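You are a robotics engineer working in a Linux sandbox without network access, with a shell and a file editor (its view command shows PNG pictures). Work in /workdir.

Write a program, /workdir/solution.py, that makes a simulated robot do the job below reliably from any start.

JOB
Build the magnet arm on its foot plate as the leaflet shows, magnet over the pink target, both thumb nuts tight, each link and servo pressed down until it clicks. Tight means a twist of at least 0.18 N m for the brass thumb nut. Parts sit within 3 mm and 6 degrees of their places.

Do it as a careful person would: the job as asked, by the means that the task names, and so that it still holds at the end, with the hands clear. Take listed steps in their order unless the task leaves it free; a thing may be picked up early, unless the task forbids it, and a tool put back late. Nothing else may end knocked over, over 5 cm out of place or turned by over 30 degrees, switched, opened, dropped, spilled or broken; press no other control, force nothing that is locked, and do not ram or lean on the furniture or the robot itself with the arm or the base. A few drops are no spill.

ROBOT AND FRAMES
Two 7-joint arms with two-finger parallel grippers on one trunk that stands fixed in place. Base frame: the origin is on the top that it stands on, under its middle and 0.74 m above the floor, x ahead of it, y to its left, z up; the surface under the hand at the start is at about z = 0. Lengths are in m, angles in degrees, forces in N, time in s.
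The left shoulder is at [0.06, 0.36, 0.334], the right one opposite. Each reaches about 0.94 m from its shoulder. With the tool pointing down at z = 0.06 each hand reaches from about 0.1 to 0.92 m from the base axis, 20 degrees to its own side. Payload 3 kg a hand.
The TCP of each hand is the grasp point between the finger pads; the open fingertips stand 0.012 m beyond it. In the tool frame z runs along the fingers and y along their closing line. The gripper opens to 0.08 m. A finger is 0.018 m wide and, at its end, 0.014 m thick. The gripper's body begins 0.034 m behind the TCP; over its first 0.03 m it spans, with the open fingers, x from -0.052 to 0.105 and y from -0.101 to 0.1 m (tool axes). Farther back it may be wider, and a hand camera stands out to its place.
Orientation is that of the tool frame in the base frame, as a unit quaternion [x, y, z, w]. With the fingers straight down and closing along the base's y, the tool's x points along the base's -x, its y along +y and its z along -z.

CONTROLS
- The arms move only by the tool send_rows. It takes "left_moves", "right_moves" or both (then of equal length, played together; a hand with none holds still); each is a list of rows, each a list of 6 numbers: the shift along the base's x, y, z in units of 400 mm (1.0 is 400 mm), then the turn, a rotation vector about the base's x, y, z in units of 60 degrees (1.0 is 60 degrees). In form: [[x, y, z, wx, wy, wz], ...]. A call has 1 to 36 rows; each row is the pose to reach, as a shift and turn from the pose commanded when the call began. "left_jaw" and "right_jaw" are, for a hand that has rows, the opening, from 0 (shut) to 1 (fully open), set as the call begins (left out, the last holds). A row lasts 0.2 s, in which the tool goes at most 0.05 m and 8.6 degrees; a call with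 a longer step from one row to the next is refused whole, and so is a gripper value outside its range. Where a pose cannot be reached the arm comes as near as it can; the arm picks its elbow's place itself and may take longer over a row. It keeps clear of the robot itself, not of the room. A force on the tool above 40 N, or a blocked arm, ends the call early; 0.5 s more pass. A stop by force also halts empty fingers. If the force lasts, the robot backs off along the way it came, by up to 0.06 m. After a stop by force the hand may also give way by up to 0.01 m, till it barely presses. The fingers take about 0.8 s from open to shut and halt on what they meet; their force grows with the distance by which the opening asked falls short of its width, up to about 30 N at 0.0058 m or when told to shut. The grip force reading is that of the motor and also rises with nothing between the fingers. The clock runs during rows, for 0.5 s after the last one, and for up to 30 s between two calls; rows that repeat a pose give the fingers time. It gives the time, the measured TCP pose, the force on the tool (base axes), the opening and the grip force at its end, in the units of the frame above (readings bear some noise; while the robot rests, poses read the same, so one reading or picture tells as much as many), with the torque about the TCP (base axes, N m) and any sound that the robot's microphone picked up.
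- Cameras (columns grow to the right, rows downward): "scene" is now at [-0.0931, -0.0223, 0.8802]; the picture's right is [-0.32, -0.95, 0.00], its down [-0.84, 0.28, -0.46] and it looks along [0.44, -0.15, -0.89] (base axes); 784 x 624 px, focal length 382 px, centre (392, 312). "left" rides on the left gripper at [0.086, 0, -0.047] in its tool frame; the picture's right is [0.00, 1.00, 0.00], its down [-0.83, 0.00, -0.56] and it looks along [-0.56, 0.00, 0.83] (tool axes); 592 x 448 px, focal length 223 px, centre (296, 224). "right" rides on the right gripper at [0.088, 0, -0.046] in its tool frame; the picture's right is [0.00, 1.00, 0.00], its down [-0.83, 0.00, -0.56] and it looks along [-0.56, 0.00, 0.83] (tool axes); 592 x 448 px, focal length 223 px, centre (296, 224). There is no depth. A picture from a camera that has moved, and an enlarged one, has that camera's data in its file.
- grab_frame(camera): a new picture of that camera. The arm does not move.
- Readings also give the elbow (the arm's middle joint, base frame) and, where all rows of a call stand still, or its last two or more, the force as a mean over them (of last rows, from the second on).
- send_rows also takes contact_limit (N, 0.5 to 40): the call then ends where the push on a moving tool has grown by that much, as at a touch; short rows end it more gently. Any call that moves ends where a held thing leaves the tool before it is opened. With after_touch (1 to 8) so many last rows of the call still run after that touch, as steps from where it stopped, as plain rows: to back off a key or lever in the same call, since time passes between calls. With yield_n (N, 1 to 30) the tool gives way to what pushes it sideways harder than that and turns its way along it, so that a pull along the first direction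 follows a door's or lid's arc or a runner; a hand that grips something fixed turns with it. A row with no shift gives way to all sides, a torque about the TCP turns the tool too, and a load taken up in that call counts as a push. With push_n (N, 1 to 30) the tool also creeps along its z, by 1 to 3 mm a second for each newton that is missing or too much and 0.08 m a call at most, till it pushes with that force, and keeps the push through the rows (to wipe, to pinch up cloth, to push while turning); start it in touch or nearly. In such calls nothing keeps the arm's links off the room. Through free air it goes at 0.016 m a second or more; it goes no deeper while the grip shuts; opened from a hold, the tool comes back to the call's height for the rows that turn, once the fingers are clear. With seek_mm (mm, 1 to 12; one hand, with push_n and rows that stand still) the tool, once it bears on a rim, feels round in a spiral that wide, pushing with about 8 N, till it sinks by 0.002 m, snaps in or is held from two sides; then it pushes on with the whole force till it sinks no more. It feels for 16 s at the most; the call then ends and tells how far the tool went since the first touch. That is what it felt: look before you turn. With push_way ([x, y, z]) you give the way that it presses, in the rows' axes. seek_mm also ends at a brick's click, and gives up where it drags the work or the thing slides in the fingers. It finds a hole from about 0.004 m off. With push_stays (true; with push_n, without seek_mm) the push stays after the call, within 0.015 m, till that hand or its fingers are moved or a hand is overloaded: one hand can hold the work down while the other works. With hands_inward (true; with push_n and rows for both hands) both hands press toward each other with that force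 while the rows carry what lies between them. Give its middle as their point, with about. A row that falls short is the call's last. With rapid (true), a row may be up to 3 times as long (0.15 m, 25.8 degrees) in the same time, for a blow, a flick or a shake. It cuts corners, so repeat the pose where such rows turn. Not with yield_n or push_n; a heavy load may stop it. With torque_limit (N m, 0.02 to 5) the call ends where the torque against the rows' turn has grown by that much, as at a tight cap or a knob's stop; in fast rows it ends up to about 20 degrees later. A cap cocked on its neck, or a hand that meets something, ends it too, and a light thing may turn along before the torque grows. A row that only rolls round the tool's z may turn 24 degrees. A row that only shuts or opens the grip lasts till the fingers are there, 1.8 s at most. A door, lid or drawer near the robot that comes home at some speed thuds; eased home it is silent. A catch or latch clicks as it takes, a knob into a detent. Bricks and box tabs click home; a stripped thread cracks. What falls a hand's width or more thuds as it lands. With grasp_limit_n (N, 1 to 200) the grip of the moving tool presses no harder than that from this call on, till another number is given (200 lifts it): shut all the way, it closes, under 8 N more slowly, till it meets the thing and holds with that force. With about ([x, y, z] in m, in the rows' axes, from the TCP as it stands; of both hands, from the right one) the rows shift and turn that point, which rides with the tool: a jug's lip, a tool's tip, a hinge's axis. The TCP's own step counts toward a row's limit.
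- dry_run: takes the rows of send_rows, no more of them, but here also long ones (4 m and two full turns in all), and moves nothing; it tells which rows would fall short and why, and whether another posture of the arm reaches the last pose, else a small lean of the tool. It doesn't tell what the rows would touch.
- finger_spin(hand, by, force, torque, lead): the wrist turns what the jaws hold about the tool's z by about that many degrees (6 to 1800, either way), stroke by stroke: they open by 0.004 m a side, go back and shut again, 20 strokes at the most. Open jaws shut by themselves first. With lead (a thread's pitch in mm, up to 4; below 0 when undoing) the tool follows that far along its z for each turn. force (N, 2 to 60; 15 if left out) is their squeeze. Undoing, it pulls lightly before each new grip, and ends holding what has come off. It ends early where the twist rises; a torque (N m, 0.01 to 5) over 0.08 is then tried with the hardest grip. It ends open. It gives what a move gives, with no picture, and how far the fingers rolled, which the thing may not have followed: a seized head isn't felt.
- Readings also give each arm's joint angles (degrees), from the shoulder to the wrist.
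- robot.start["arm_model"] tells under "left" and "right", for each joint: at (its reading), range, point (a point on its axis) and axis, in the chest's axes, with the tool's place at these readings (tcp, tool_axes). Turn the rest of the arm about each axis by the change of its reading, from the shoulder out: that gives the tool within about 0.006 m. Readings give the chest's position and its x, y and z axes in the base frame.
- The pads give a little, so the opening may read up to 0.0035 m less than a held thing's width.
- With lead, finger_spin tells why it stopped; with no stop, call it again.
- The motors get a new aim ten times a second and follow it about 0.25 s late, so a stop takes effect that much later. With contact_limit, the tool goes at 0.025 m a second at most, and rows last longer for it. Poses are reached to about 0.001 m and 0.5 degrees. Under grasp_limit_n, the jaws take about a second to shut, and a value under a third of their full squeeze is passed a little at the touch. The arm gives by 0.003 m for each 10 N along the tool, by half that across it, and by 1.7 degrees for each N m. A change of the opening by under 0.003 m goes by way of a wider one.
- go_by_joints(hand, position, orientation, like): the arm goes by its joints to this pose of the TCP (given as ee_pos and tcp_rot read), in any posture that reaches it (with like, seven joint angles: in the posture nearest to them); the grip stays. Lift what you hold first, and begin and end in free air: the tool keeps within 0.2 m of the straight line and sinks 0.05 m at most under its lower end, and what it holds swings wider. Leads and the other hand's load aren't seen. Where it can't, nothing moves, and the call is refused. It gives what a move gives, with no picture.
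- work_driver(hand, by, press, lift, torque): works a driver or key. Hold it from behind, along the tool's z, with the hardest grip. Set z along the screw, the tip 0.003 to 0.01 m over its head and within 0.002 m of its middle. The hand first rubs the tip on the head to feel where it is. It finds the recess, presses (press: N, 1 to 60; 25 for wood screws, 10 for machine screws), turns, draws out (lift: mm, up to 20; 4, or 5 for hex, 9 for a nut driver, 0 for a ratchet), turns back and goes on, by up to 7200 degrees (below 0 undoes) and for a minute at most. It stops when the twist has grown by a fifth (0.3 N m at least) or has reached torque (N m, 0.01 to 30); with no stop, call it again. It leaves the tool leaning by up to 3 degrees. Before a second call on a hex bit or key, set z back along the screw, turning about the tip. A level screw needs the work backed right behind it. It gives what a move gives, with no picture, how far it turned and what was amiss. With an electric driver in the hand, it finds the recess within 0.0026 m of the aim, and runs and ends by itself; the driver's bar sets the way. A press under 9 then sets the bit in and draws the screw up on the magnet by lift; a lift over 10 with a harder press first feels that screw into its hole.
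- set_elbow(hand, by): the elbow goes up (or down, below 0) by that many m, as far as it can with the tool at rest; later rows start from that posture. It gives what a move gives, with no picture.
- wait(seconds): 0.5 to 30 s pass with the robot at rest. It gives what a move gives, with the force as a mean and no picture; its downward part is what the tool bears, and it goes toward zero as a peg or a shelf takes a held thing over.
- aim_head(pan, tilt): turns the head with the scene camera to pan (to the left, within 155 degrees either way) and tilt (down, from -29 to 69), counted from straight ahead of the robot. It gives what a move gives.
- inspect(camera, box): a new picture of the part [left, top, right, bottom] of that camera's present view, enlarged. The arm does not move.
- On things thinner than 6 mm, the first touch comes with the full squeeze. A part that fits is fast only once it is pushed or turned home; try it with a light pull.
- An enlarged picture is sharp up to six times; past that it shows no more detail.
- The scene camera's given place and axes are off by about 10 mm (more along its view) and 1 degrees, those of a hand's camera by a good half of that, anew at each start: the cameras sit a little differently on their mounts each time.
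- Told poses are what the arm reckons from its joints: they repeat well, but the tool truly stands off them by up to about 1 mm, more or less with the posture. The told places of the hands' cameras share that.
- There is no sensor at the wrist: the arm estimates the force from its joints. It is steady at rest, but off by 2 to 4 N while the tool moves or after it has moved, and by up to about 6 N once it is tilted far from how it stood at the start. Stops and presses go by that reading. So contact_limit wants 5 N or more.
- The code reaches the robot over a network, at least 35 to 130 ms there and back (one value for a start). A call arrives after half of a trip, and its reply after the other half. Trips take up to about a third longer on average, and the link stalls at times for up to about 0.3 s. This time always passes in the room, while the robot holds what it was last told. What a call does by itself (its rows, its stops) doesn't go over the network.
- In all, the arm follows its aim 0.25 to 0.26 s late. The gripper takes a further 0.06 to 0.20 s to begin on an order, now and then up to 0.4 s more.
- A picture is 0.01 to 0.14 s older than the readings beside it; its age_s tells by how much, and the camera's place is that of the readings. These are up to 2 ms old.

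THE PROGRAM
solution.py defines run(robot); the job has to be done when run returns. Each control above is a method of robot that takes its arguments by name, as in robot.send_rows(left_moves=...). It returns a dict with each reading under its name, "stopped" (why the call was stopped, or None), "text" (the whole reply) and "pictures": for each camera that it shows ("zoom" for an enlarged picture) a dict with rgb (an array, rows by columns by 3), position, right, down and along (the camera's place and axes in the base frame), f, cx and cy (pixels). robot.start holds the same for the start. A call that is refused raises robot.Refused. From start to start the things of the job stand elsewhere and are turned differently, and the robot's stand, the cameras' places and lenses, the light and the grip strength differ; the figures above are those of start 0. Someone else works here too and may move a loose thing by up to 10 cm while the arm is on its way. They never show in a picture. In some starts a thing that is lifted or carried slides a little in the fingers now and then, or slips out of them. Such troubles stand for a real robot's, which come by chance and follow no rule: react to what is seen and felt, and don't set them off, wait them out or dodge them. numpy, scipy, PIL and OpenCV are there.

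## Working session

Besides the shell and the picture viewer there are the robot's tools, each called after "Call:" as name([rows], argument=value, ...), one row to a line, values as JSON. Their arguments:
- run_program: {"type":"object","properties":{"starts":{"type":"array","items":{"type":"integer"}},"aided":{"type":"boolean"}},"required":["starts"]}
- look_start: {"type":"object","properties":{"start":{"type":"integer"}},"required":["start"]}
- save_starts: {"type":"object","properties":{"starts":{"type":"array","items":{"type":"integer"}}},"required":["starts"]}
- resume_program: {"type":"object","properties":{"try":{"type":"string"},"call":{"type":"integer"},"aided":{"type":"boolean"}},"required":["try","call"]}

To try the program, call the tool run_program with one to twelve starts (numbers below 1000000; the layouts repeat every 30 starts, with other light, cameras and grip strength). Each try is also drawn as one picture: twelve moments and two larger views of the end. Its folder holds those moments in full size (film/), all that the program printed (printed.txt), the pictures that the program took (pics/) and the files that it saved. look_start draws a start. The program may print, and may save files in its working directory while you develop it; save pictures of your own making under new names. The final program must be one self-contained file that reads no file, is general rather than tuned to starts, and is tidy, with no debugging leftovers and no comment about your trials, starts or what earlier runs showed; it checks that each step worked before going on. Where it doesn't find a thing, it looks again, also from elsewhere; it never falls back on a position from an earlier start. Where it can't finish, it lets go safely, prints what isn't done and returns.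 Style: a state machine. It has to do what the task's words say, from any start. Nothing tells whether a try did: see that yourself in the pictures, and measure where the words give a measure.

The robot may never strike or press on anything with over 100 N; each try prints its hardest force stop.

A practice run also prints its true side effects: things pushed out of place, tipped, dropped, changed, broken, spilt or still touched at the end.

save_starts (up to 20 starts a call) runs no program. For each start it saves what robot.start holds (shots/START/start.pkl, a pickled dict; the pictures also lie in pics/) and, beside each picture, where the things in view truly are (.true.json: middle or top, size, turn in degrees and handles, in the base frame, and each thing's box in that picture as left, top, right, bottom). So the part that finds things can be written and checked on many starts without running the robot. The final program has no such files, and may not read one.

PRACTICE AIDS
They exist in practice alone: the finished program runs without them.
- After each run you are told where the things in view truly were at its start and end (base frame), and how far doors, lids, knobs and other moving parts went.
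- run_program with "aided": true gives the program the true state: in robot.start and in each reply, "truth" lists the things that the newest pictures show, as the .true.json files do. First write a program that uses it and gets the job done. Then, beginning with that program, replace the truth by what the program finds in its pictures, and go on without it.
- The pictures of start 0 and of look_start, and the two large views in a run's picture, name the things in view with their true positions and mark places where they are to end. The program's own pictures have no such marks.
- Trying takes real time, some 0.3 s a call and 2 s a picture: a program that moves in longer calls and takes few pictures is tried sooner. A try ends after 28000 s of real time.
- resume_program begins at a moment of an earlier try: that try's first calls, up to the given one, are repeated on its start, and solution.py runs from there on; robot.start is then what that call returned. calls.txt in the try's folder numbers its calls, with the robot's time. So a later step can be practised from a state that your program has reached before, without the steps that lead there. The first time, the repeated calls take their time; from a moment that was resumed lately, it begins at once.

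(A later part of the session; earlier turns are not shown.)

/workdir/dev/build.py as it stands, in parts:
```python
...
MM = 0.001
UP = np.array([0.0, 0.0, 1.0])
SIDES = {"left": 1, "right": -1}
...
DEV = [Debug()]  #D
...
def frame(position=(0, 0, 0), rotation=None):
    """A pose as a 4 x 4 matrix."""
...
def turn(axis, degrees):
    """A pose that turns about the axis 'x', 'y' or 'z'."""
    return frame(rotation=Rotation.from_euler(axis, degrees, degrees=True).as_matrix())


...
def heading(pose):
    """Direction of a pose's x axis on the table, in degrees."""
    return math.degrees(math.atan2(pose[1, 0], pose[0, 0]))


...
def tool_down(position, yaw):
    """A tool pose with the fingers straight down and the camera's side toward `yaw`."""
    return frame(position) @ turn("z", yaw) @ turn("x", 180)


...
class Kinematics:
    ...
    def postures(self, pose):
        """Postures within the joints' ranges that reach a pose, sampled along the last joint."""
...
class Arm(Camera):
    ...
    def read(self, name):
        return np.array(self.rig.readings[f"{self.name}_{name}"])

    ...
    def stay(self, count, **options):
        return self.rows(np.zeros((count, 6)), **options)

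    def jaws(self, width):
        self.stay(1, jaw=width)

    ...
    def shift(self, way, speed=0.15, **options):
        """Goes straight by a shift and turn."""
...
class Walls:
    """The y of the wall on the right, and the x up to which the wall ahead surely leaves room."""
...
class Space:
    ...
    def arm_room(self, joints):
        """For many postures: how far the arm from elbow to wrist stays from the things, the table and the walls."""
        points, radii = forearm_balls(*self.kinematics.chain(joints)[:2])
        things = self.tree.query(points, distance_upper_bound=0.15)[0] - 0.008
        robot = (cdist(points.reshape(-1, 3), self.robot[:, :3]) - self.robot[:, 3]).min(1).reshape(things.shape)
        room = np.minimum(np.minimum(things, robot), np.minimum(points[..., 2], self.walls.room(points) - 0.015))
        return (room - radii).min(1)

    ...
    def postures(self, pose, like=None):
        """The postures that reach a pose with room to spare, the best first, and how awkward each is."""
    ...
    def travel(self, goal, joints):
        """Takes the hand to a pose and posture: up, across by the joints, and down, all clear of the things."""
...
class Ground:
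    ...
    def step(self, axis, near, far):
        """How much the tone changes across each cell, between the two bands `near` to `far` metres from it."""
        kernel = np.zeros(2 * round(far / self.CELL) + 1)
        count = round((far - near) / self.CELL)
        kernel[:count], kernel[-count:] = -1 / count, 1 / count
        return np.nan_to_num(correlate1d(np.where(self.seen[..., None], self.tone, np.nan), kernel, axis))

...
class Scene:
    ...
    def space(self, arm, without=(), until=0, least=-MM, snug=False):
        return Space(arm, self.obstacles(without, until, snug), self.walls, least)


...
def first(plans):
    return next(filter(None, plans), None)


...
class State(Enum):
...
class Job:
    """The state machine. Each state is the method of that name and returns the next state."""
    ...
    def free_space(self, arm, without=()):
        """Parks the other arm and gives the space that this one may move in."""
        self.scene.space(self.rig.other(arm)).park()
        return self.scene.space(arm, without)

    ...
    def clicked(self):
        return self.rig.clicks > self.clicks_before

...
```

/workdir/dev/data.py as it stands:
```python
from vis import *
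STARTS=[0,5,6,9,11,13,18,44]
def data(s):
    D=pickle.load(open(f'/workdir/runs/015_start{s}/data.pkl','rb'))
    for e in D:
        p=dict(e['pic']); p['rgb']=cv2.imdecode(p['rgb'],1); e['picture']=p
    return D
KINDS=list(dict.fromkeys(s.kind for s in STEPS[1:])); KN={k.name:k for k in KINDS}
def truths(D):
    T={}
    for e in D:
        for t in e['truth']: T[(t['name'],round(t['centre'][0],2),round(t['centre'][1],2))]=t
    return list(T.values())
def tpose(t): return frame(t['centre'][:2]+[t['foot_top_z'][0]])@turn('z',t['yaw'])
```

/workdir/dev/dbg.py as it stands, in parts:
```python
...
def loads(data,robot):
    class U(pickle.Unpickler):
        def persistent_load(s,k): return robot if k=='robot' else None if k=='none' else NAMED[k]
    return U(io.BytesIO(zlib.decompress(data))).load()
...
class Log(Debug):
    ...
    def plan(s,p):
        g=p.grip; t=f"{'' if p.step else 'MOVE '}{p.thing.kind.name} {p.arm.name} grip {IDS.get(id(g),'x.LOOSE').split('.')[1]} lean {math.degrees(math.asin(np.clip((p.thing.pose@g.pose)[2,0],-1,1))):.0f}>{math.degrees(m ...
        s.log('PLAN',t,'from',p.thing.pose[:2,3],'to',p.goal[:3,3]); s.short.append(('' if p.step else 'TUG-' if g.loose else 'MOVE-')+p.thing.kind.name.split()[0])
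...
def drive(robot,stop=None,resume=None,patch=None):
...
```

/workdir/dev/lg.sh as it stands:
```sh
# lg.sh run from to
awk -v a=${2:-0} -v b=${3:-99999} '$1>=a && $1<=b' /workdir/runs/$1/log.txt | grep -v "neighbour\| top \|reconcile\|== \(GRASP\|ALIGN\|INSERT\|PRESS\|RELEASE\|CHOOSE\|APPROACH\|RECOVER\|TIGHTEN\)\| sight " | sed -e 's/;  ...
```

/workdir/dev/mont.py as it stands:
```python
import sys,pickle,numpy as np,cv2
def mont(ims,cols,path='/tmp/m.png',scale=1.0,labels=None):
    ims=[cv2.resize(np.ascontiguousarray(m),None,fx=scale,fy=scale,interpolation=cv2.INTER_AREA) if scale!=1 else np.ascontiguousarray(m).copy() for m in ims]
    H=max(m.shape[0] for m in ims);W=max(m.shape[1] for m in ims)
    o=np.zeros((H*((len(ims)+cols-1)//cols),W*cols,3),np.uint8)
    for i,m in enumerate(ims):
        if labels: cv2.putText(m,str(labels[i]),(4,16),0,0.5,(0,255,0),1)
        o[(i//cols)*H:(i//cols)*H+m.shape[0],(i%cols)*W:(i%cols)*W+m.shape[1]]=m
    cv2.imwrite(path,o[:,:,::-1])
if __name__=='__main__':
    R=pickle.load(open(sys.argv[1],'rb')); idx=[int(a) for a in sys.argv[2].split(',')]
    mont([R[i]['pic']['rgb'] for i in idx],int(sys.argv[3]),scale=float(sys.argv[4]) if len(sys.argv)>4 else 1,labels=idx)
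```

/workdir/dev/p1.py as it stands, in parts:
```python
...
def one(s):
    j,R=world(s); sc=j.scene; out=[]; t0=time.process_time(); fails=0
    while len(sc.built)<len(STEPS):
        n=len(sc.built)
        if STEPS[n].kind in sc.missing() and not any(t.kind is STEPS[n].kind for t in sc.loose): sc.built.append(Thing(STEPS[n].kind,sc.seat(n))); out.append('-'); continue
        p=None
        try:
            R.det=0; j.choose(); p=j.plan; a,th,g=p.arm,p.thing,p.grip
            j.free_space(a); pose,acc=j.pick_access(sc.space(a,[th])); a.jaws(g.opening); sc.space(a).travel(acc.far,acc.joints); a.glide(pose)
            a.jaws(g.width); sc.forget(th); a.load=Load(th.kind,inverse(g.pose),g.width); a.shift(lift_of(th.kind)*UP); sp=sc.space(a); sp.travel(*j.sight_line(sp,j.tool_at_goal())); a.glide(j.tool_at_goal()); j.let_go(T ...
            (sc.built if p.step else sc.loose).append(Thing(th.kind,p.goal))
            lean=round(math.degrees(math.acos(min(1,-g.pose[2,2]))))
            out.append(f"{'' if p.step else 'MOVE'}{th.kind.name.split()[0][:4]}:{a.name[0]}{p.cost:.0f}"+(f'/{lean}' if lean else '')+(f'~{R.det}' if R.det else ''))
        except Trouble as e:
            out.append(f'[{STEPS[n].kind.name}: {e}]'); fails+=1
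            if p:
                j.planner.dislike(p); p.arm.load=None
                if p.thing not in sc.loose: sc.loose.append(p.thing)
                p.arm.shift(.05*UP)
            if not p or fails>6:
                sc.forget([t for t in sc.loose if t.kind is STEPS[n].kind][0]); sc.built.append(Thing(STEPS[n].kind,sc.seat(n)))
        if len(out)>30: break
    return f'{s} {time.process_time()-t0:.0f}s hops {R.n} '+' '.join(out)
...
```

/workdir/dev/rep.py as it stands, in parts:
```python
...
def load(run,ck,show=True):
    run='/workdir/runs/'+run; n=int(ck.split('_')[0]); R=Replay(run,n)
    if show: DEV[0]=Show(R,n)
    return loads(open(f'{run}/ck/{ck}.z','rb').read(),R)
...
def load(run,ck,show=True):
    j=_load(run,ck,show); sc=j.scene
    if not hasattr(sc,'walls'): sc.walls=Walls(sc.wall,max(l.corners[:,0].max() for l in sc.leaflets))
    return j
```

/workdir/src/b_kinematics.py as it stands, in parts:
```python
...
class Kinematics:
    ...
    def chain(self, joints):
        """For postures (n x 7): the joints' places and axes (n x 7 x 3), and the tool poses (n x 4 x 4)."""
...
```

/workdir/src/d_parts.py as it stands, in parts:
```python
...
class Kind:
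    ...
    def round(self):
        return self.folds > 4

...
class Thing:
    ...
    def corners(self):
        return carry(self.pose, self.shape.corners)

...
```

```bash
cd /workdir/dev; sed -i 's/sp.travel(\*j.sight_line(sp,j.tool_at_goal()))/j.tries=1; sp.travel(*j.sight_line())/' p1.py mc.py; export OMP_NUM_THREADS=1 OPENBLAS_NUM_THREADS=1; time python -B p1.py
```

```text
0 38s hops 62 base:l2 bras:r2 MOVEred:r4 bras:l4 grey:l11/15 shou:l2 red:r2 elbo:r17/30 MOVEyell:r17/45 yell:l5 blue:r15/15 red:r6 stee:r9/15
1 33s hops 65 MOVEelbo:r1 base:r2 bras:r6 MOVEbras:l13/20 bras:r2 grey:r16 shou:r8/15 red:l3 elbo:r4 yell:l4 blue:l15/15 red:r11 stee:l7
2 32s hops 67 base:l6 bras:r6 MOVEred:r2 bras:r2 grey:r7 shou:r4 red:r2 elbo:l17/30 MOVEyell:r8 yell:l5 blue:r13/15 red:r9/15 stee:l9
3 25s hops 59 base:l11 bras:r4 bras:l4 grey:l6/15 shou:r3 red:l6 elbo:l2 MOVEyell:r11/15 yell:r7 blue:r3 red:r9 stee:l8
4 14s hops 54 base:l2 bras:r9 bras:r9 grey:r3 shou:l3 red:l2 - yell:l9 blue:l2 red:r5 stee:l8
5 49s hops 64 MOVEelbo:l2 base:r2 bras:r2 bras:r4 MOVEshou:r2 grey:r11/15 shou:r2 red:l2 elbo:l2 MOVEyell:l13 yell:r10 blue:r8 red:r17/15~512 stee:r13/15
6 20s hops 64 base:l2 bras:l3 bras:l8 grey:r2 shou:r2 red:r27/45~16 elbo:l13/15 MOVEyell:r16 yell:r8 blue:l15/15 red:r9 stee:l7
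7 21s hops 62 base:l11 bras:r3 bras:l7 grey:r2 shou:r12/15 red:l2 elbo:r4 yell:l8 blue:l2 red:l20/30 stee:l7
8 31s hops 63 base:l12 bras:r3 bras:r3 grey:l13/30 shou:r5 red:l2 elbo:l4 MOVEyell:r3 yell:r3 blue:r8 red:l20/15~12 stee:l14/15
9 39s hops 66 base:l18/15~123 bras:l16~16 MOVEbras:l11/20 bras:r7 grey:l12 shou:l3 red:r1 elbo:r19/45 yell:l12~24 blue:r3 red:r4 stee:r17/30
10 45s hops 92 MOVEbase:l14/15 base:r11 bras:l2 MOVEred:r3 bras:l3 grey:r2 shou:l2 red:r3 elbo:l6 MOVEyell:l5 yell:r6 blue:l8/15 red:r9/15 stee:l12/15
11 37s hops 66 MOVEelbo:l10/30 base:r4 bras:l3 bras:l4 grey:l3 shou:r16~13 red:r2 elbo:r2 MOVEyell:r17/30 yell:r3 blue:r12/15 red:l12/15 stee:r10/15
12 31s hops 62 base:l3 bras:l1 bras:l5 grey:r15/15 shou:r4 red:l16/15~109 elbo:l8 MOVEyell:l13/15~16 yell:l9 blue:l7 red:r15/15 stee:l10/15
13 37s hops 60 base:r4 bras:r2 MOVEbras:r8/20 bras:l2 grey:l8/15 shou:r10 red:l2 elbo:l2 MOVEyell:l19/45 yell:l5 blue:r3 red:l14/15 stee:l11
14 27s hops 55 base:r2 bras:r2 MOVEbras:l7/20 bras:r2 grey:r6 shou:r2 red:l8/15 elbo:l4 yell:l14/15 blue:l6 red:r14/30 stee:l8
15 29s hops 52 base:r2 bras:l3 bras:l5 grey:r21/30 shou:r4 red:l3 elbo:l13 yell:l9 blue:l24/30 red:l19/45 stee:l11/15
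16 27s hops 52 base:r4 bras:r2 bras:l3 grey:l3 shou:l2 red:l2 elbo:l7 yell:r4 blue:l2 red:r21/15 stee:l13/15
17 26s hops 50 base:r10/15 bras:r2 bras:r2 MOVEgrey:r4 grey:r1 shou:r2 red:l2 elbo:l12/15 yell:r7 blue:r8 red:l5 stee:l12/15
18 24s hops 53 base:l24/45 bras:l2 bras:r2 grey:r2 shou:r14/15 red:l10/15 elbo:l2 yell:l21/30 blue:l3 red:r11/15 stee:l11
19 18s hops 54 base:r2 bras:l3 bras:l8 grey:r9/15 shou:r3 red:r5 elbo:l3 yell:l12/15 blue:r11 red:r5 stee:l11/15
real	5m35.303s
user	10m6.785s
sys	0m0.442s
```

```bash
cd /workdir/dev; cat > r4.py <<'E'
def patch(job):
    job.rig.__dict__.setdefault('loosened',False); sc=job.scene
    if not hasattr(sc,'walls'): sc.walls=Walls(sc.wall,max(l.corners[:,0].max() for l in sc.leaflets))
def run(robot):
    best=[]
    for line in open('/workdir/dev/resumes.txt').read().splitlines():
        name,ck,more=line.split(); p=f'/workdir/runs/{name}/ck/{ck}.z'
        r=loads(open(p,'rb').read(),robot).rig.readings
        best.append((abs(r['clock']-robot.start['clock'])*.001+sum(math.dist(r[h+'_ee_pos'],robot.start[h+'_ee_pos']) for h in SIDES),p,int(more)))
    d,p,more=min(best); print(p,d); first=[]
    def stop(job,state):
        first.append(job.due)
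        return job.due>=first[0]+more or (state is State.RECOVER and len(DEV[0].troubles)>7)
    drive(robot,stop=stop,resume=p,patch=patch)
E
ls ../runs/031_start100/ck | grep "^5[5-9]"; ls ../runs/026_start62/ck | grep "^49\|^50"; ls ../runs/025_start46/ck | grep "^43"; ls ../runs/031_start91/ck | grep "^24"; ls ../runs/031_start109/ck | grep "^5[5-7]"; ls ../runs/031_start98/ck | grep "^95";  ls ../runs/031_start97/ck | grep "^42"; cat mk2.sh; grep -c "" ../runs/031_start100/calls.txt; grep -c refused ../runs/031_start{100,91,109,98,97}/log.txt ../runs/026_start62/log.txt
```

```text
551_INSERT.z
560_PRESS.z
560_RELEASE.z
563_APPROACH.z
563_CHOOSE.z
574_GRASP.z
578_ALIGN.z
582_INSERT.z
590_PRESS.z
590_RELEASE.z
593_RECOVER.z
596_SEARCH.z
492_INSERT.z
503_PRESS.z
503_RELEASE.z
506_APPROACH.z
506_CHOOSE.z
242_SEARCH.z
245_APPROACH.z
245_CHOOSE.z
550_ALIGN.z
554_RECOVER.z
557_SEARCH.z
572_APPROACH.z
572_CHOOSE.z
951_GRASP.z
955_ALIGN.z
959_ALIGN.z
959_RECOVER.z
422_GRASP.z
426_ALIGN.z
429_ALIGN.z
429_RECOVER.z
cd /workdir; cat src/[a-z]_*.py > dev/build.py
(echo "import sys,os; sys.dont_write_bytecode=True; sys.path.insert(0,'/workdir/dev'); os.environ['OMP_NUM_THREADS']=os.environ['OPENBLAS_NUM_THREADS']='1'"; echo "from dbg import *"; cat $1) > solution.py
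726
../runs/031_start100/log.txt:0
../runs/031_start91/log.txt:0
../runs/031_start109/log.txt:0
../runs/031_start98/log.txt:0
../runs/031_start97/log.txt:0
../runs/026_start62/log.txt:21
```

```bash
cd /workdir; cat > dev/resumes.txt <<'E'
031_start100 582_INSERT 2
031_start100 551_INSERT 1
031_start91 242_SEARCH 1
031_start109 557_SEARCH 2
031_start98 955_ALIGN 1
E
sh dev/mk2.sh dev/r4.py
```

```text
(no output)
```

Call:
resume_program(try="031_start100", call=582, aided=true)

```text
start 100: the program ran to its end; ended at 934 s after 45 calls; force stops 0; side effects: none; picture: runs/032_start100/film.png
truly, at the start (base frame, m): base servo middle [0.137, -0.049, 0.024], turned 176.0 degrees; red magnet coil middle [0.169, 0.229, 0.027], turned -14.0 degrees; steel magnet core middle [0.222, -0.272, 0.047], turned 71.0 degrees; brass thumb nut middle [0.416, 0.372, 0.008], turned 57.0 degrees; brass thumb nut middle [0.43, 0.178, 0.008], turned -167.0 degrees; grey turntable middle [0.449, -0.072, 0.011], turned -153.0 degrees; shoulder servo middle [0.258, -0.056, 0.026], turned -60.0 degrees; red link middle [0.236, 0.026, 0.055], turned 41.0 degrees; elbow servo middle [0.338, -0.376, 0.021], turned -176.0 degrees; yellow link middle [0.198, -0.158, 0.018], turned 14.0 degrees; blue magnet bracket middle [0.346, -0.211, 0.006], turned 116.0 degrees; magnet arm leaflet middle [0.604, 0.003, 0.133], turned -91.0 degrees; drilled wood block middle [0.222, -0.272, 0.025], turned -109.0 degrees
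truly, at the end (base frame, m): base servo middle [0.354, 0.031, 0.036], turned 90.0 degrees; red magnet coil middle [0.355, -0.107, 0.227], turned -74.0 degrees; steel magnet core middle [0.355, -0.107, 0.222], turned 30.0 degrees; brass thumb nut middle [0.354, -0.013, 0.057], turned -111.0 degrees; brass thumb nut middle [0.354, 0.073, 0.057], turned 25.0 degrees; grey turntable middle [0.354, 0.031, 0.064], turned -90.0 degrees; shoulder servo middle [0.354, 0.031, 0.088], turned -90.0 degrees; red link middle [0.354, 0.03, 0.143], turned -90.0 degrees; elbow servo middle [0.354, 0.03, 0.207], turned -90.0 degrees; yellow link middle [0.354, -0.011, 0.225], turned -90.0 degrees; blue magnet bracket middle [0.355, -0.087, 0.237], turned -90.0 degrees; magnet arm leaflet middle [0.604, 0.003, 0.133], turned -91.0 degrees; drilled wood block middle [0.222, -0.272, 0.025], turned -109.0 degrees
/workdir/runs/031_start100/ck/582_INSERT.z 0.0006766114533139394
steel | built 11 t 934 calls 627 cpu 93 mem 145
```

Call:
resume_program(try="031_start100", call=551, aided=true)

```text
start 100: the program ran to its end; ended at 854 s after 14 calls; force stops 0; side effects: none; picture: runs/033_start100/film.png
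truly, at the start (base frame, m): base servo middle [0.137, -0.049, 0.024], turned 176.0 degrees; red magnet coil middle [0.169, 0.229, 0.027], turned -14.0 degrees; steel magnet core middle [0.222, -0.272, 0.047], turned 71.0 degrees; brass thumb nut middle [0.416, 0.372, 0.008], turned 57.0 degrees; brass thumb nut middle [0.43, 0.178, 0.008], turned -167.0 degrees; grey turntable middle [0.449, -0.072, 0.011], turned -153.0 degrees; shoulder servo middle [0.258, -0.056, 0.026], turned -60.0 degrees; red link middle [0.236, 0.026, 0.055], turned 41.0 degrees; elbow servo middle [0.338, -0.376, 0.021], turned -176.0 degrees; yellow link middle [0.198, -0.158, 0.018], turned 14.0 degrees; blue magnet bracket middle [0.346, -0.211, 0.006], turned 116.0 degrees; magnet arm leaflet middle [0.604, 0.003, 0.133], turned -91.0 degrees; drilled wood block middle [0.222, -0.272, 0.025], turned -109.0 degrees
truly, at the end (base frame, m): base servo middle [0.354, 0.031, 0.036], turned 90.0 degrees; red magnet coil middle [0.169, 0.229, 0.027], turned -14.0 degrees; steel magnet core middle [0.222, -0.272, 0.047], turned 71.0 degrees; brass thumb nut middle [0.354, -0.013, 0.057], turned -111.0 degrees; brass thumb nut middle [0.354, 0.073, 0.057], turned 25.0 degrees; grey turntable middle [0.354, 0.031, 0.064], turned -90.0 degrees; shoulder servo middle [0.354, 0.031, 0.088], turned -90.0 degrees; red link middle [0.354, 0.031, 0.143], turned -90.0 degrees; elbow servo middle [0.354, 0.03, 0.207], turned -90.0 degrees; yellow link middle [0.354, -0.011, 0.225], turned -90.0 degrees; blue magnet bracket middle [0.354, -0.087, 0.237], turned -90.0 degrees; magnet arm leaflet middle [0.604, 0.003, 0.133], turned -91.0 degrees; drilled wood block middle [0.222, -0.272, 0.025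], turned -109.0 degrees
/workdir/runs/031_start100/ck/551_INSERT.z 0.0006398345637666665
 | built 9 t 854 calls 565 cpu 84 mem 144
```

```bash
cd /workdir; for r in $(ls runs | tail -2); do sh dev/lg.sh $r; done
```

```text
586 881s fit right red coil 0.66 n312 x6.2 tilt 0.1 err [-0.7,-0.5,1.4] yaw 14.3 moved [0.6,0.,-0.5,-2.4,-0.,0.7]
591 885s over off [0.7,-0.3,44.7] rot [0.057,0.127,-0.134] F [-0.8,1.,0.7] T [-0.01,0.05,0.12] w 25.5
592 887s mouth off [-0.,-0.2,36.4] rot [0.057,0.127,-0.134] F [-0.3,0.2,0.8] T [0.12,-0.05,0.29] w 25.5
593 890s send_rows {contact_limit: 6} row 10 (right hand): TOUCH
593 890s slide off [0.9,-0.6,1.2] rot [0.057,0.127,-0.134] F [-0.6,0.,1.6] T [0.13,-0.27,0.17] w 25.5
596 893s fit right red coil 0.75 n302 x6.3 tilt 0.8 err [-0.322,0.419,0.999] yaw 14.4 moved [-0.8,0.6,0.3,8.,11.9,-0.]
596 893s PLAN steel core left grip 7 lean 15>15 tilt 0>0>0 cost 14.6 short 0.0 caution 1.0 from [0.221,-0.273] to [0.354,-0.107,0.178]
604 905s fit left steel core 0.44 n172 x6.2 tilt 0.1 err [1.9,0.5,0.4] yaw -0.5
607 907s fit left steel core 0.45 n193 x7.8 tilt 0.1 err [1.4,0.2,1.2] yaw -0.0
609 910s down off [-0.204,-0.285,0.038] 0.3deg F [1.9,-0.8,1.4] T [0.06,0.08,0.1] w 24.2
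610 911s shut off [-0.104,-0.285,0.038] 0.3deg F [0.8,0.,1.5] T [-0.05,0.02,0.07] w 11.7 0.0131
617 921s fit left steel core 0.64 n289 x4.3 tilt 0.7 err [1.3,0.3,0.9] yaw 1.2 truetilt 1 moved [0.7,2.,0.9,16.,5.6,-16.5]
617 921s fit left red coil 0.83 n218 x2.7 tilt 0.3 err [1.3,-0.3,-0.8] yaw 14.1 moved [-0.7,2.1,-0.4,2.6,-4.4,0.]
621 925s fit left steel core 0.68 n290 x6.2 tilt 0.2 err [1.3,0.5,1.5] yaw 0.1 moved [0.6,-0.5,-0.2,-8.8,-3.,18.4]
622 926s over off [-0.1,-0.3,78.] rot [-0.197,-0.127,-0.145] F [0.6,-0.8,1.4] T [-0.08,0.03,0.12] w 11.7
623 927s mouth off [0.,-0.2,69.1] rot [-0.197,-0.127,-0.145] F [2.2,-1.2,0.3] T [0.03,0.29,0.22] w 11.7
624 932s send_rows {contact_limit: 6} row 18 (left hand): TOUCH
624 932s slide off [-0.1,-1.,1.6] rot [-0.197,-0.127,-0.145] F [1.4,-1.9,0.6] T [0.07,0.1,0.16] w 11.7
627 934s fit left steel core 0.55 n133 x7.1 tilt 0.1 err [1.1,0.3,1.] yaw 0.1 moved [-0.3,-0.1,2.1,1.7,-1.8,3.4]
555 844s fit left blue bracket 0.79 n463 x8.4 tilt 0.1 err [1.6,-0.2,1.2] yaw 0.0 moved [0.4,-0.4,-0.3,1.7,3.4,5.2]
560 848s over off [-0.6,-0.6,14.8] rot [-0.003,0.097,-0.279] F [2.1,-0.7,0.9] T [0.16,0.29,0.04] w 29.1
561 850s mouth off [-0.1,-0.8,6.2] rot [-0.003,0.097,-0.279] F [0.5,1.,-1.] T [-0.06,0.01,0.04] w 29.1
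562 851s send_rows {contact_limit: 6} row 3 (left hand): TOUCH heard: snap
562 851s slide off [-0.18,-0.778,0.438] rot [-0.003,0.097,-0.279] F [1.9,0.3,1.2] T [-0.04,0.1,0.1] w 29.1
565 854s fit left blue bracket 0.81 n569 x6.1 tilt 0.1 err [1.8,-0.5,0.8] yaw 0.0 moved [0.6,-0.3,-0.1,1.,-2.4,-5.]
```

```bash
cd /workdir; cat > dev/r5.py <<'E'
def patch(job):
    job.rig.__dict__.setdefault('loosened',False)
def run(robot):
    insert,dip,inspect=Job.insert,Job.dip,Job.inspect; r=np.random.default_rng(1); count=[0]; L=[]
    def d(j,a): count[0]+=1; return dip(j,a)
    def ins(j):
        if j.plan.step.force>=15 or j.plan.step in L: return insert(j)
        L.append(j.plan.step); goal=j.plan.goal; out=[]
        for k,rad in enumerate((1,1,1,1,1.7,1.7,1.7,1.7)):
            j.plan.goal=frame(rad*MM*turn('z',k*90+r.uniform(0,90))[:3,0])@goal; count[0]=0
            try: insert(j); out.append(count[0])
            except Mishap: raise
            except Trouble: out.append(-count[0])
            if j.clicked() or j.rig.loosened: print('early',out); j.plan.goal=goal; return j.fastening
            j.plan.arm.shift(0.012*UP,.02)
        print(j.plan.step.kind.name,out); j.plan.goal=goal; return insert(j)
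    def insp(j):
        if 'x' not in L:
            L.append('x'); a=j.rig.arms[0]; top=j.scene.built[-1].pose[:3,3]+(0,0,.0858); sp=j.free_space(a)
            pose=tool_down(top+(0,0,.06),180); j.scene.space(a).travel(pose,sp.postures(pose)[0][0]); a.jaws(0); a.shift(-.035*UP); a.shift(-.02*UP,.01,contact_limit=5)
            for f in (6,8,10,12,14,17,20,24):
                a.stay(10,push_n=f,push_way=[0,0,-1]); DEV[0].pose(f'f{f}',a,pose)
                if j.rig.loosened: print('pop at',f); break
            a.shift(.1*UP)
        return inspect(j)
    Job.insert,Job.dip,Job.inspect=ins,d,insp
    drive(robot,stop=lambda job,state: state is State.RECOVER and len(DEV[0].troubles)>5,resume='/workdir/runs/031_start100/ck/551_INSERT.z',patch=patch)
E
sh dev/mk2.sh dev/r5.py
```

```text
(no output)
```

Call:
resume_program(try="031_start100", call=551, aided=true)

```text
start 100: the program ran to its end; ended at 2704 s after 800 calls; force stops 0; side effects: none; picture: runs/034_start100/film.png
truly, at the start (base frame, m): base servo middle [0.137, -0.049, 0.024], turned 176.0 degrees; red magnet coil middle [0.169, 0.229, 0.027], turned -14.0 degrees; steel magnet core middle [0.222, -0.272, 0.047], turned 71.0 degrees; brass thumb nut middle [0.416, 0.372, 0.008], turned 57.0 degrees; brass thumb nut middle [0.43, 0.178, 0.008], turned -167.0 degrees; grey turntable middle [0.449, -0.072, 0.011], turned -153.0 degrees; shoulder servo middle [0.258, -0.056, 0.026], turned -60.0 degrees; red link middle [0.236, 0.026, 0.055], turned 41.0 degrees; elbow servo middle [0.338, -0.376, 0.021], turned -176.0 degrees; yellow link middle [0.198, -0.158, 0.018], turned 14.0 degrees; blue magnet bracket middle [0.346, -0.211, 0.006], turned 116.0 degrees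; magnet arm leaflet middle [0.604, 0.003, 0.133], turned -91.0 degrees; drilled wood block middle [0.222, -0.272, 0.025], turned -109.0 degrees
truly, at the end (base frame, m): base servo middle [0.354, 0.031, 0.036], turned 90.0 degrees; red magnet coil middle [0.355, -0.205, 0.016], turned 8.0 degrees; steel magnet core middle [0.36, -0.293, 0.005], turned 96.0 degrees; brass thumb nut middle [0.354, -0.013, 0.057], turned -111.0 degrees; brass thumb nut middle [0.354, 0.073, 0.057], turned 25.0 degrees; grey turntable middle [0.354, 0.031, 0.064], turned -90.0 degrees; shoulder servo middle [0.354, 0.031, 0.088], turned -90.0 degrees; red link middle [0.356, -0.044, 0.116], turned -91.0 degrees; elbow servo middle [0.355, -0.105, 0.136], turned -92.0 degrees; yellow link middle [0.355, -0.136, 0.103], turned -92.0 degrees; blue magnet bracket middle [0.354, -0.172, 0.035], turned -91.0 degrees; drilled wood block middle [0.222, -0.272, 0.025], turned -109.0 degrees
blue magnet bracket [7, 3, 3, 5, -13, -13, 1, 1]
red magnet coil [1, 1, 1, 1, 1, 1, 1, 1]
steel magnet core [1, 1, 1, 1, 1, 1, 1, 1]
pop at 17
g outside); the commanded pose is now the measured one] [1170 the right hand did not get through: stopped in row 4 (right hand): the arm was blocked (forearm on something outside); the commanded pose is now the measured one] [1216 the right hand did not get through: stopped in row 4 (right hand): the arm was blocked (forearm on something outside); the commanded pose is now the measured one] [1260 the right hand did not get through: stopped in row 4 (right hand): the arm was blocked (forearm on something outside); the commanded pose is now the measured one] [1305 the right hand did not get through: stopped in row 4 (right hand): the arm was blocked (forearm on something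 outside); the commanded pose is now the measured one] [1351 the right hand did not get through: stopped in row 4 (right hand): the arm was blocked (forearm on something outside); the commanded pose is now the measured one] | built 5 t 2704 calls 1351 cpu 1222 mem 275
```

```bash
cd /workdir; r=$(ls runs | tail -1); sh dev/lg.sh $r | grep -v " over off\|TOUCH$" | cut -c1-130 | sed 's/ rot .*//' | awk '{printf "%s | ", $0} /PLAN|TROUBLE| f[0-9]/{print ""}' | sed 's/fit [a-z]* [a-z]* [a-z]* /fit /g; s/ tilt [^|]*|/ |/g' | cut -c1-2500
```

```text
555 874s fit 0.77 n488 x8.3 | 557 876s mouth off [-0.1,-0.7,10.7] | 563 882s mouth off [0.6,0.8,11.4] | 566 886s mouth off [0.1,-1.1,10.1] | 572 891s mouth off [1.,-0.1,11.1] | 578 897s mouth off [-0.4,-0.5,10.7] | 584 902s mouth off [1.1,0.3,11.4] | 589 907s mouth off [-0.8,-0.4,6.] | 594 912s fit 0.78 n488 x8.3 | 600 918s mouth off [0.3,-0.3,9.6] | 603 921s mouth off [0.4,0.6,10.8] | 607 926s mouth off [0.,-0.9,5.6] | 612 931s fit 0.77 n487 x8.3 | 618 937s mouth off [-0.2,0.1,9.8] | 621 940s mouth off [0.1,-0.,9.7] | 625 944s mouth off [-0.1,-0.7,6.] | 630 949s fit 0.78 n487 x8.3 | 632 952s mouth off [0.1,-0.5,10.5] | 634 954s mouth off [0.4,0.2,10.7] | 640 960s mouth off [-0.1,-0.7,9.9] | 646 966s mouth off [0.6,-0.2,10.8] | 652 972s mouth off [-0.8,-0.3,9.5] | 657 976s fit 0.78 n487 x8.3 | 663 982s mouth off [0.,-0.8,9.8] | 669 988s mouth off [0.6,-0.,10.8] | 674 993s mouth off [-0.1,-1.1,10.] | 680 999s mouth off [0.9,0.1,11.] | 682 1001s mouth off [-0.3,-0.5,10.2] | 685 1005s mouth off [0.8,0.3,10.8] | 691 1010s mouth off [-0.6,-1.,9.5] | 695 1015s mouth off [-0.8,-0.3,10.3] | 699 1019s mouth off [1.3,-1.4,11.2] | 705 1024s mouth off [0.7,0.1,10.6] | 711 1030s mouth off [-0.6,-1.5,9.6] | 717 1036s mouth off [1.5,-0.3,11.4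] | 719 1039s mouth off [-1.4,-0.7,10.2] | 724 1043s fit 0.78 n485 x8.3 | 730 1050s mouth off [-0.,-0.8,10.9] | 733 1053s mouth off [0.5,0.7,11.7] | 739 1058s mouth off [0.2,-1.8,10.] | 743 1062s mouth off [1.2,-0.4,11.3] | 746 1066s mouth off [-0.4,-0.9,11.] | 752 1072s mouth off [1.9,0.,11.7] | 755 1075s mouth off [-0.2,-1.2,10.3] | 761 1081s mouth off [-0.7,0.6,11.7] | 767 1087s mouth off [1.7,-1.8,9.8] | 770 1090s mouth off [0.1,0.8,11.6] | 773 1093s mouth off [0.7,-1.9,9.8] | 779 1099s mouth off [1.4,-0.4,11.1] | 781 1102s mouth off [-1.,0.3,11.7] | 786 1106s fit 0.79 n489 x8.3 | 789 1110s mouth off [0.2,0.2,6.4] | 794 1115s fit 0.77 n488 x8.3 | 799 1120s mouth off [-0.1,0.1,9.2] | 804 1124s fit 0.78 n486 x8.3 | 810 1130s mouth off [-0.1,-0.5,6.2] | 811 1132s send_rows {contact_limit: 6} row 3 (left hand): TOUCH heard: snap | 811 1132s slide off [0.2,-1.1,0.4] | 814 1134s fit 0.82 n568 x6.1 | 814 1134s PLAN red coil right grip 35 lean -15>-15 | 
822 1149s fit 0.78 n368 x5.6 | 825 1150s fit 0.78 n379 x6.5 | 827 1153s down off [-0.349,0.406,-0.1] 0.3deg F [-0.4,-0.1,0.7] T [0.2,-0.04,0.19] w 38.2 | 828 1155s shut off [-0.249,0.406,-0.] 0.3deg F [-0.1,-0.4,1.1] T [0.22,-0.04,0.16] w 25.5 0.027 | 833 1162s fit 0.61 n312 x4.5 | 833 1162s fit 0.77 n658 x2.9 | 837 1166s fit 0.71 n312 x6.2 | 841 1171s mouth off [0.1,0.1,36.6] | 846 1175s fit 0.73 n313 x6.2 | 852 1181s mouth off [0.3,0.6,36.1] | 857 1186s fit 0.73 n313 x6.2 | 863 1192s mouth off [0.4,0.6,36.4] | 868 1196s fit 0.72 n314 x6.2 | 871 1200s mouth off [-0.1,0.1,36.5] | 876 1204s fit 0.73 n314 x6.2 | 882 1210s mouth off [-0.7,-0.3,36.5] | 887 1215s fit 0.74 n313 x6.2 | 890 1218s mouth off [0.3,0.3,36.2] | 895 1223s fit 0.72 n312 x6.2 | 901 1229s mouth off [0.2,0.8,36.8] | 906 1233s fit 0.65 n312 x6.3 | 912 1239s mouth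 off [0.1,0.2,36.3] | 917 1244s fit 0.66 n312 x6.2 | 919 1247s mouth off [0.1,-0.,39.9] | 925 1253s mouth off [0.3,0.7,36.6] | 926 1256s slide off [0.589,0.015,0.832] | 929 1258s fit 0.77 n304 x6.3 | 929 1258s PLAN steel core left grip 7 lean 15>15 | 
937 1271s fit 0.46 n172 x6.2 | 937 1271s PLAN steel core left grip 6 lean 15>15 | 
941 1276s fit 0.45 n169 x6.2 | 944 1278s fit 0.53 n193 x7.8 | 946 1281s down off [0.001,0.575,-0.248] 0.2deg F [1.2,-2.1,1.1] T [0.1,0.11,0.22] w 24.2 | 947 1282s shut off [0.001,0.675,-0.348] 0.2deg F [0.8,-1.9,1.2] T [0.12,0.01,0.2] w 11.7 0.0131 | 954 1292s fit 0.65 n289 x4.3 | 954 1292s fit 0.82 n217 x2.7 | 958 1296s fit 0.62 n289 x6.2 | 962 1300s mouth off [-0.4,-0.2,68.9] | 967 1305s fit 0.63 n289 x6.2 | 973 1311s mouth off [-0.6,-0.4,68.8] | 978 1315s fit 0.62 n289 x6.2 | 984 1321s mouth off [0.7,-0.,69.] | 989 1326s fit 0.61 n288 x6.1 | 995 1332s mouth off [-0.3,-0.,69.4] | 1000 1336s fit 0.63 n289 x6.1 | 1006 1342s mouth off [-0.5,-0.1,68.5] | 1011 1346s fit 0.62 n289 x6.1 | 1017 1352s mouth off [-0.3,-0.4,69.3] | 1022 1357s fit 0.67 n288 x6.2 | 1028 1363s mouth off [0.5,0.2,69.4] | 1033 1367s fit 0.66 n288 x6.2 | 1039 1373s mouth off [-0.4,-0.2,69.1] | 1044 1378s fit 0.67 n288 x6.3 | 1050 1384s mouth off [0.3,-0.4,68.4] | 1051 1388s slide off [-0.2,-0.4,1.6] | 1054 1391s fit 0.56 n133 x7.1 | 1054 1391s == INSPECT  | 1059 1401s f6 off [0.,-0.5,-47.4] 0.2deg F [0.5,-2.9,6.3] T [0.08,0.06,0.06] w 0.0 | 
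1060 1404s f8 off [0.2,-1.1,-47.7] 0.3deg F [0.3,-0.8,7.9] T [0.08,0.11,0.06] w 0.0 | 
1061 1406s f10 off [0.3,-1.2,-47.9] 0.3deg F [-0.4,-2.2,9.8] T [0.13,0.07,0.11] w 0.0 | 
1062 1409s f12 off [0.4,-1.5,-48.2] 0.3deg F [0.5,-2.9,11.6] T [0.22,0.18,0.11] w 0.0 | 
1063 1411s f14 off [0.,-1.6,-48.7] 0.4deg F [1.,-3.2,14.4] T [0.15,0.18,0.02] w 0.0 | 
1064 1414s send_rows {push_n: 17, push_way: [0, 0, -1]} None heard: pop, thud | 1064 1414s f17 off [-0.3,-0.1,-97.8] 0.0deg F [1.,0.1,0.5] T [-0.06,0.2,0.15] w 0.0 | 
1068 1419s fit 0.09 n183 x2.8 | 1068 1419s fit 0.09 n315 x2.8 | 1068 1419s fit 0.21 n702 x2.9 | 1068 1419s fit 0.15 n1273 x2.8 | 1068 1419s fit 0.09 n489 x2.8 | 1068 1419s fit 0.23 n1429 x2.6 | 1068 1419s fit 0.75 n558 x2.4 | 1068 1419s == SEARCH  | 1094 1518s fit 0.08 n1471 x3.9 | 1116 1636s fit 0.07 n1497 x3.2 | 1125 1674s send_rows {} row 4 (right hand): the arm was blocked (forearm on something outside); the commanded pose is now the meas | 1125 1674s TROUBLE the right hand did not get through: row 4 (right hand): the arm was blocked (forearm on something outside); the | 
1125 1674s == SEARCH  | 1143 1752s fit 0.08 n1482 x3.8 | 1161 1869s fit 0.06 n1382 x3.2 | 1170 1912s send_rows {} row 4 (right hand): the arm was blocked (forearm on something outside); the commanded pose is now the meas | 1170 1912s TROUBLE the right hand did not get through: row 4 (right hand): the arm was blocked (forearm on something outside); the | 
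1170 1912s == SEARCH  | 1189 1987s fit 0.07 n1483 x3.9 | 1207 2077s fit 0.06 n1493 x3.2 | 1216 2110s send_rows {} row 4 (right hand): the arm was blocked (forearm on something outside); the commanded pose is now the meas | 1216 2110s TROUBLE the right hand did not get through: row 4 (right hand): the arm was blocked (forearm on something outside); the | 
1216 2110s == SEARCH  | 1233 2185s fit 0.08 n1467 x3.8 | 1251 2265s fit 0.07 n1495 x3.2 | 1260 2298s send_rows {} row 4 (right hand): the arm was blocked (forearm on something outside); the commanded pose is now the meas | 1260 2298s TROUBLE the right hand did not get through: row 4 (right hand): the arm was blocked (forearm on something outside); the | 
1260 2298s == SEARCH  | 1277 2373s fit 0.07 n1456 x3.8 | 1289 2426s fit 0.17 n975 x4.5 | 1296 2452s fit 0.06 n1387 x3.2 | 1305 2490s send_rows {} row 4 (right hand): the arm was blocked (forearm on something outside); the commanded pose is now the meas | 1305 2490s TROUBLE the right hand did not get through: row 4 (right hand): the arm was blocked (forearm on something outside); the | 
1305 2490s == SEARCH  | 1324 2568s fit 0.08 n1477 x3.9 | 1342 2666s fit 0.07 n1488 x3.2 | 1351 2704s send_rows {} row 4 (right hand): the arm was blocked (forearm on something outside); the commanded pose is now the meas | 1351 2704s TROUBLE the right hand did not get through: row 4 (right hand): the arm was blocked (forearm on something outside); the | 
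```

```bash
cd /workdir/dev; cat > _a.py <<'E'
from rep import *
j=load('034_start100','1068_SEARCH',False)
R=j.rig.robot; sc=j.scene
print(sc.walls,[ (l.pose[:2,3],heading(l.pose)) for l in sc.leaflets])
arm=j.rig.arms[1]; sp=sc.space(arm)
for n in range(1119,1128):
    r=R.rec[n]; a=r[2]
    if r[3] is None: print(n,'refused'); continue
    if 'right_ee_pos' not in r[3]: continue
    q=np.array(r[3]['right_joint angles']); pl,ax,T=arm.kinematics.chain(q[None])
    print(n,r[1],{k:(np.array(v)[-1]*[400,400,400,60,60,60] if 'moves' in k else np.round(v,2) if k!='hand' else v) for k,v in a.items() if k not in('orientation','camera','box')}, r[3].get('right_ee_pos'), q, 'elbow',pl[0,3],'wrist',pl[0,4],sp.arm_room(q[None]), r[3].get('right_ft_force'))
E
export OMP_NUM_THREADS=1 OPENBLAS_NUM_THREADS=1; python -B _a.py; cat ../src/b_kinematics.py
```

```text
Walls(side=np.float64(-0.5819999999999996), back=np.float64(0.7086356105170135)) [(array([0.51, 0.01]), -91.0), (array([0.5 , 0.46]), -89.00000000000001)]
1121 go_by_joints {'hand': 'right', 'position': array([ 0.38, -0.32,  0.41]), 'like': array([  14.64,  -44.42,   -5.16,  145.94,   -4.48,   78.37, -182.35])} [0.3773, -0.3187, 0.414] [  16.8  -44.7   -6.9  146.    -5.5   78.4 -181.3] elbow [-0.09 -0.42  0.62] wrist [ 0.29 -0.34  0.62] [0.03] [0.5, 0.6, 1.4]
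1122 go_by_joints {'hand': 'right', 'position': array([ 0.26, -0.37,  0.38]), 'like': array([  10.78,  -72.14,   -9.32,  162.38,   -8.87,   89.55, -202.  ])} [0.2614, -0.3718, 0.3801] [  12.6  -72.3  -10.4  162.2  -10.    89.9 -200.5] elbow [-0.21 -0.43  0.51] wrist [ 0.18 -0.39  0.59] [0.01] [-1.1, 0.3, 1.0]
1123 send_rows {'right_moves': array([0., 0., 0., 0., 0., 0.]), 'right_jaw': np.float64(1.0)} [0.2615, -0.3715, 0.3799] [  12.6  -72.4  -10.5  162.3  -10.    89.8 -200.5] elbow [-0.21 -0.44  0.51] wrist [ 0.17 -0.39  0.59] [0.01] [-0.5, 0.6, 1.8]
1125 send_rows {'right_moves': array([  0.,   0., 170.,   0.,   0.,   0.])} [0.261, -0.373, 0.4267] [  18.1  -71.1  -12.   154.6  -11.4   95.5 -196.4] elbow [-0.19 -0.46  0.51] wrist [ 0.17 -0.39  0.63] [-0.01] [0.2, -0.2, 1.0]
1127 go_by_joints {'hand': 'right', 'position': array([ 0.29, -0.38,  0.62]), 'like': array([  9.05, -49.8 ,  -6.  , 117.3 ,  -5.7 , 112.  , -98.2 ])} [0.2885, -0.3849, 0.6159] [  8.9 -49.9  -5.9 117.3  -5.7 111.9 -98.1] elbow [-0.13 -0.4   0.6 ] wrist [ 0.2  -0.39  0.82] [0.05] [0.1, -0.3, 0.6]
# ---------------------------------------------------------------- kinematics

def spin(axis, angles):
    """Rotation matrices about one axis, for an array of angles (radians)."""
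    x, y, z = axis
    k = np.array([(0, -z, y), (z, 0, -x), (-y, x, 0)])
    angles = np.asarray(angles)[..., None, None]
    return np.eye(3) + np.sin(angles) * k + (1 - np.cos(angles)) * (k @ k)


def rotate(matrices, vectors):
    return (matrices @ vectors[..., None])[..., 0]


def angle_about(axis, a, b):
    """The turn about `axis` that takes direction a to direction b."""
    return np.arctan2(dot(np.cross(a, b), axis), dot(a, b) - dot(a, axis) * dot(b, axis))


def two_angles(first, second, a, b, branch):
    """Turns about two square axes with spin(first) spin(second) a = b; nan where none exist."""
    along_first, along_second = dot(b, first), dot(a, second)
    with np.errstate(invalid="ignore"):
        across = branch * np.sqrt(dot(a, a) - along_first ** 2 - along_second ** 2)
    between = (along_first[..., None] * first + along_second[..., None] * second
               + across[..., None] * np.cross(first, second))
    return angle_about(first, between, b), angle_about(second, a, between)


class Kinematics:
    """One arm's joints, from the model that the robot reports. Angles are in degrees."""

    def __init__(self, model, chest):
        self.zero = np.array(model["at"])
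        self.low, self.high = np.array(model["range"]).T
        self.point = carry(chest, model["point"])
        self.axis = unit(np.array(model["axis"]) @ chest[:3, :3].T)
        self.tool = chest @ frame(model["tcp"], np.array(model["tool_axes"]).T)
        self.shoulder = self.point[0]

    def chain(self, joints):
        """For postures (n x 7): the joints' places and axes (n x 7 x 3), and the tool poses (n x 4 x 4)."""
        angles = np.radians(np.atleast_2d(joints) - self.zero)
        moved = np.tile(np.eye(4), (len(angles), 1, 1))
        places, axes = [], []
        for k in range(7):
            places.append(moved[:, :3, :3] @ self.point[k] + moved[:, :3, 3])
            axes.append(moved[:, :3, :3] @ self.axis[k])
            step = np.tile(np.eye(4), (len(angles), 1, 1))
            step[:, :3, :3] = spin(self.axis[k], angles[:, k])
            step[:, :3, 3] = self.point[k] - step[:, :3, :3] @ self.point[k]
            moved = moved @ step
        return np.stack(places, 1), np.stack(axes, 1), moved @ self.tool

    def pose(self, joints):
        return self.chain(joints)[2][0]

    def glide(self, joints, pose):
        """The postures that the least joint motion leads to when the tool goes straight to a pose,
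        and which of them get there."""
        joints = np.atleast_2d(joints)
        for steps_left in (3, 2, 1, 1, 1):
            places, axes, tools = self.chain(joints)
            slopes = np.concatenate([np.cross(axes, tools[:, None, :3, 3] - places), axes], 2)
            turns = Rotation.from_matrix(pose[:3, :3] @ tools[:, :3, :3].transpose(0, 2, 1)).as_rotvec()
            error = np.c_[pose[:3, 3] - tools[:, :3, 3], turns]
            normal = slopes.transpose(0, 2, 1) @ slopes + 1e-5 * np.eye(6)
            joints = joints + np.degrees(slopes @ np.linalg.solve(normal, error[..., None]))[..., 0] / steps_left
        return joints, np.linalg.norm(error, axis=1) < 0.003

    def postures(self, pose):
        """Postures within the joints' ranges that reach a pose, sampled along the last joint."""
        axis, shoulder, elbow, wrist = self.axis, self.shoulder, self.point[3], self.point[4]
        whole = pose @ inverse(self.tool)
        a7 = np.radians(np.arange(self.low[6] + 1, self.high[6], 2.0) - self.zero[6])
        back7 = spin(axis[6], -a7)
        reach = carry(whole, rotate(back7, wrist - self.point[6]) + self.point[6]) - shoulder
        upper, fore = shoulder - elbow, wrist - elbow
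        cosine = (dot(upper, upper) + dot(fore, fore) - dot(reach, reach)) / (
            2 * np.linalg.norm(upper) * np.linalg.norm(fore))
        straight = angle_about(axis[3], fore, upper)
        with np.errstate(invalid="ignore"):
            a4 = straight - np.sign(straight) * np.arccos(cosine)
        turn4 = spin(axis[3], a4)
        before = rotate(turn4.transpose(0, 2, 1), upper) + elbow - wrist
        unturned = whole[:3, :3] @ back7
        after = rotate(unturned.transpose(0, 2, 1), -reach)
        found = []
        for wrist_branch in (1, -1):
            a5, a6 = two_angles(axis[4], axis[5], after, before, wrist_branch)
            ball = unturned @ (turn4 @ spin(axis[4], a5) @ spin(axis[5], a6)).transpose(0, 2, 1)
            for shoulder_branch in (1, -1):
                third = np.broadcast_to(axis[2], reach.shape)
                a1, a2 = two_angles(axis[0], axis[1], third, ball @ axis[2], shoulder_branch)
                rest = (spin(axis[0], a1) @ spin(axis[1], a2)).transpose(0, 2, 1) @ ball
                a3 = angle_about(axis[2], axis[1], rest @ axis[1])
                found.append(np.stack([a1, a2, a3, a4, a5, a6, a7], 1))
        joints = np.degrees(np.concatenate(found)) + self.zero
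        joints = joints[np.isfinite(joints).all(1)]
        joints = (joints - self.low) % 360 + self.low
        return joints[(joints < self.high).all(1)]
```

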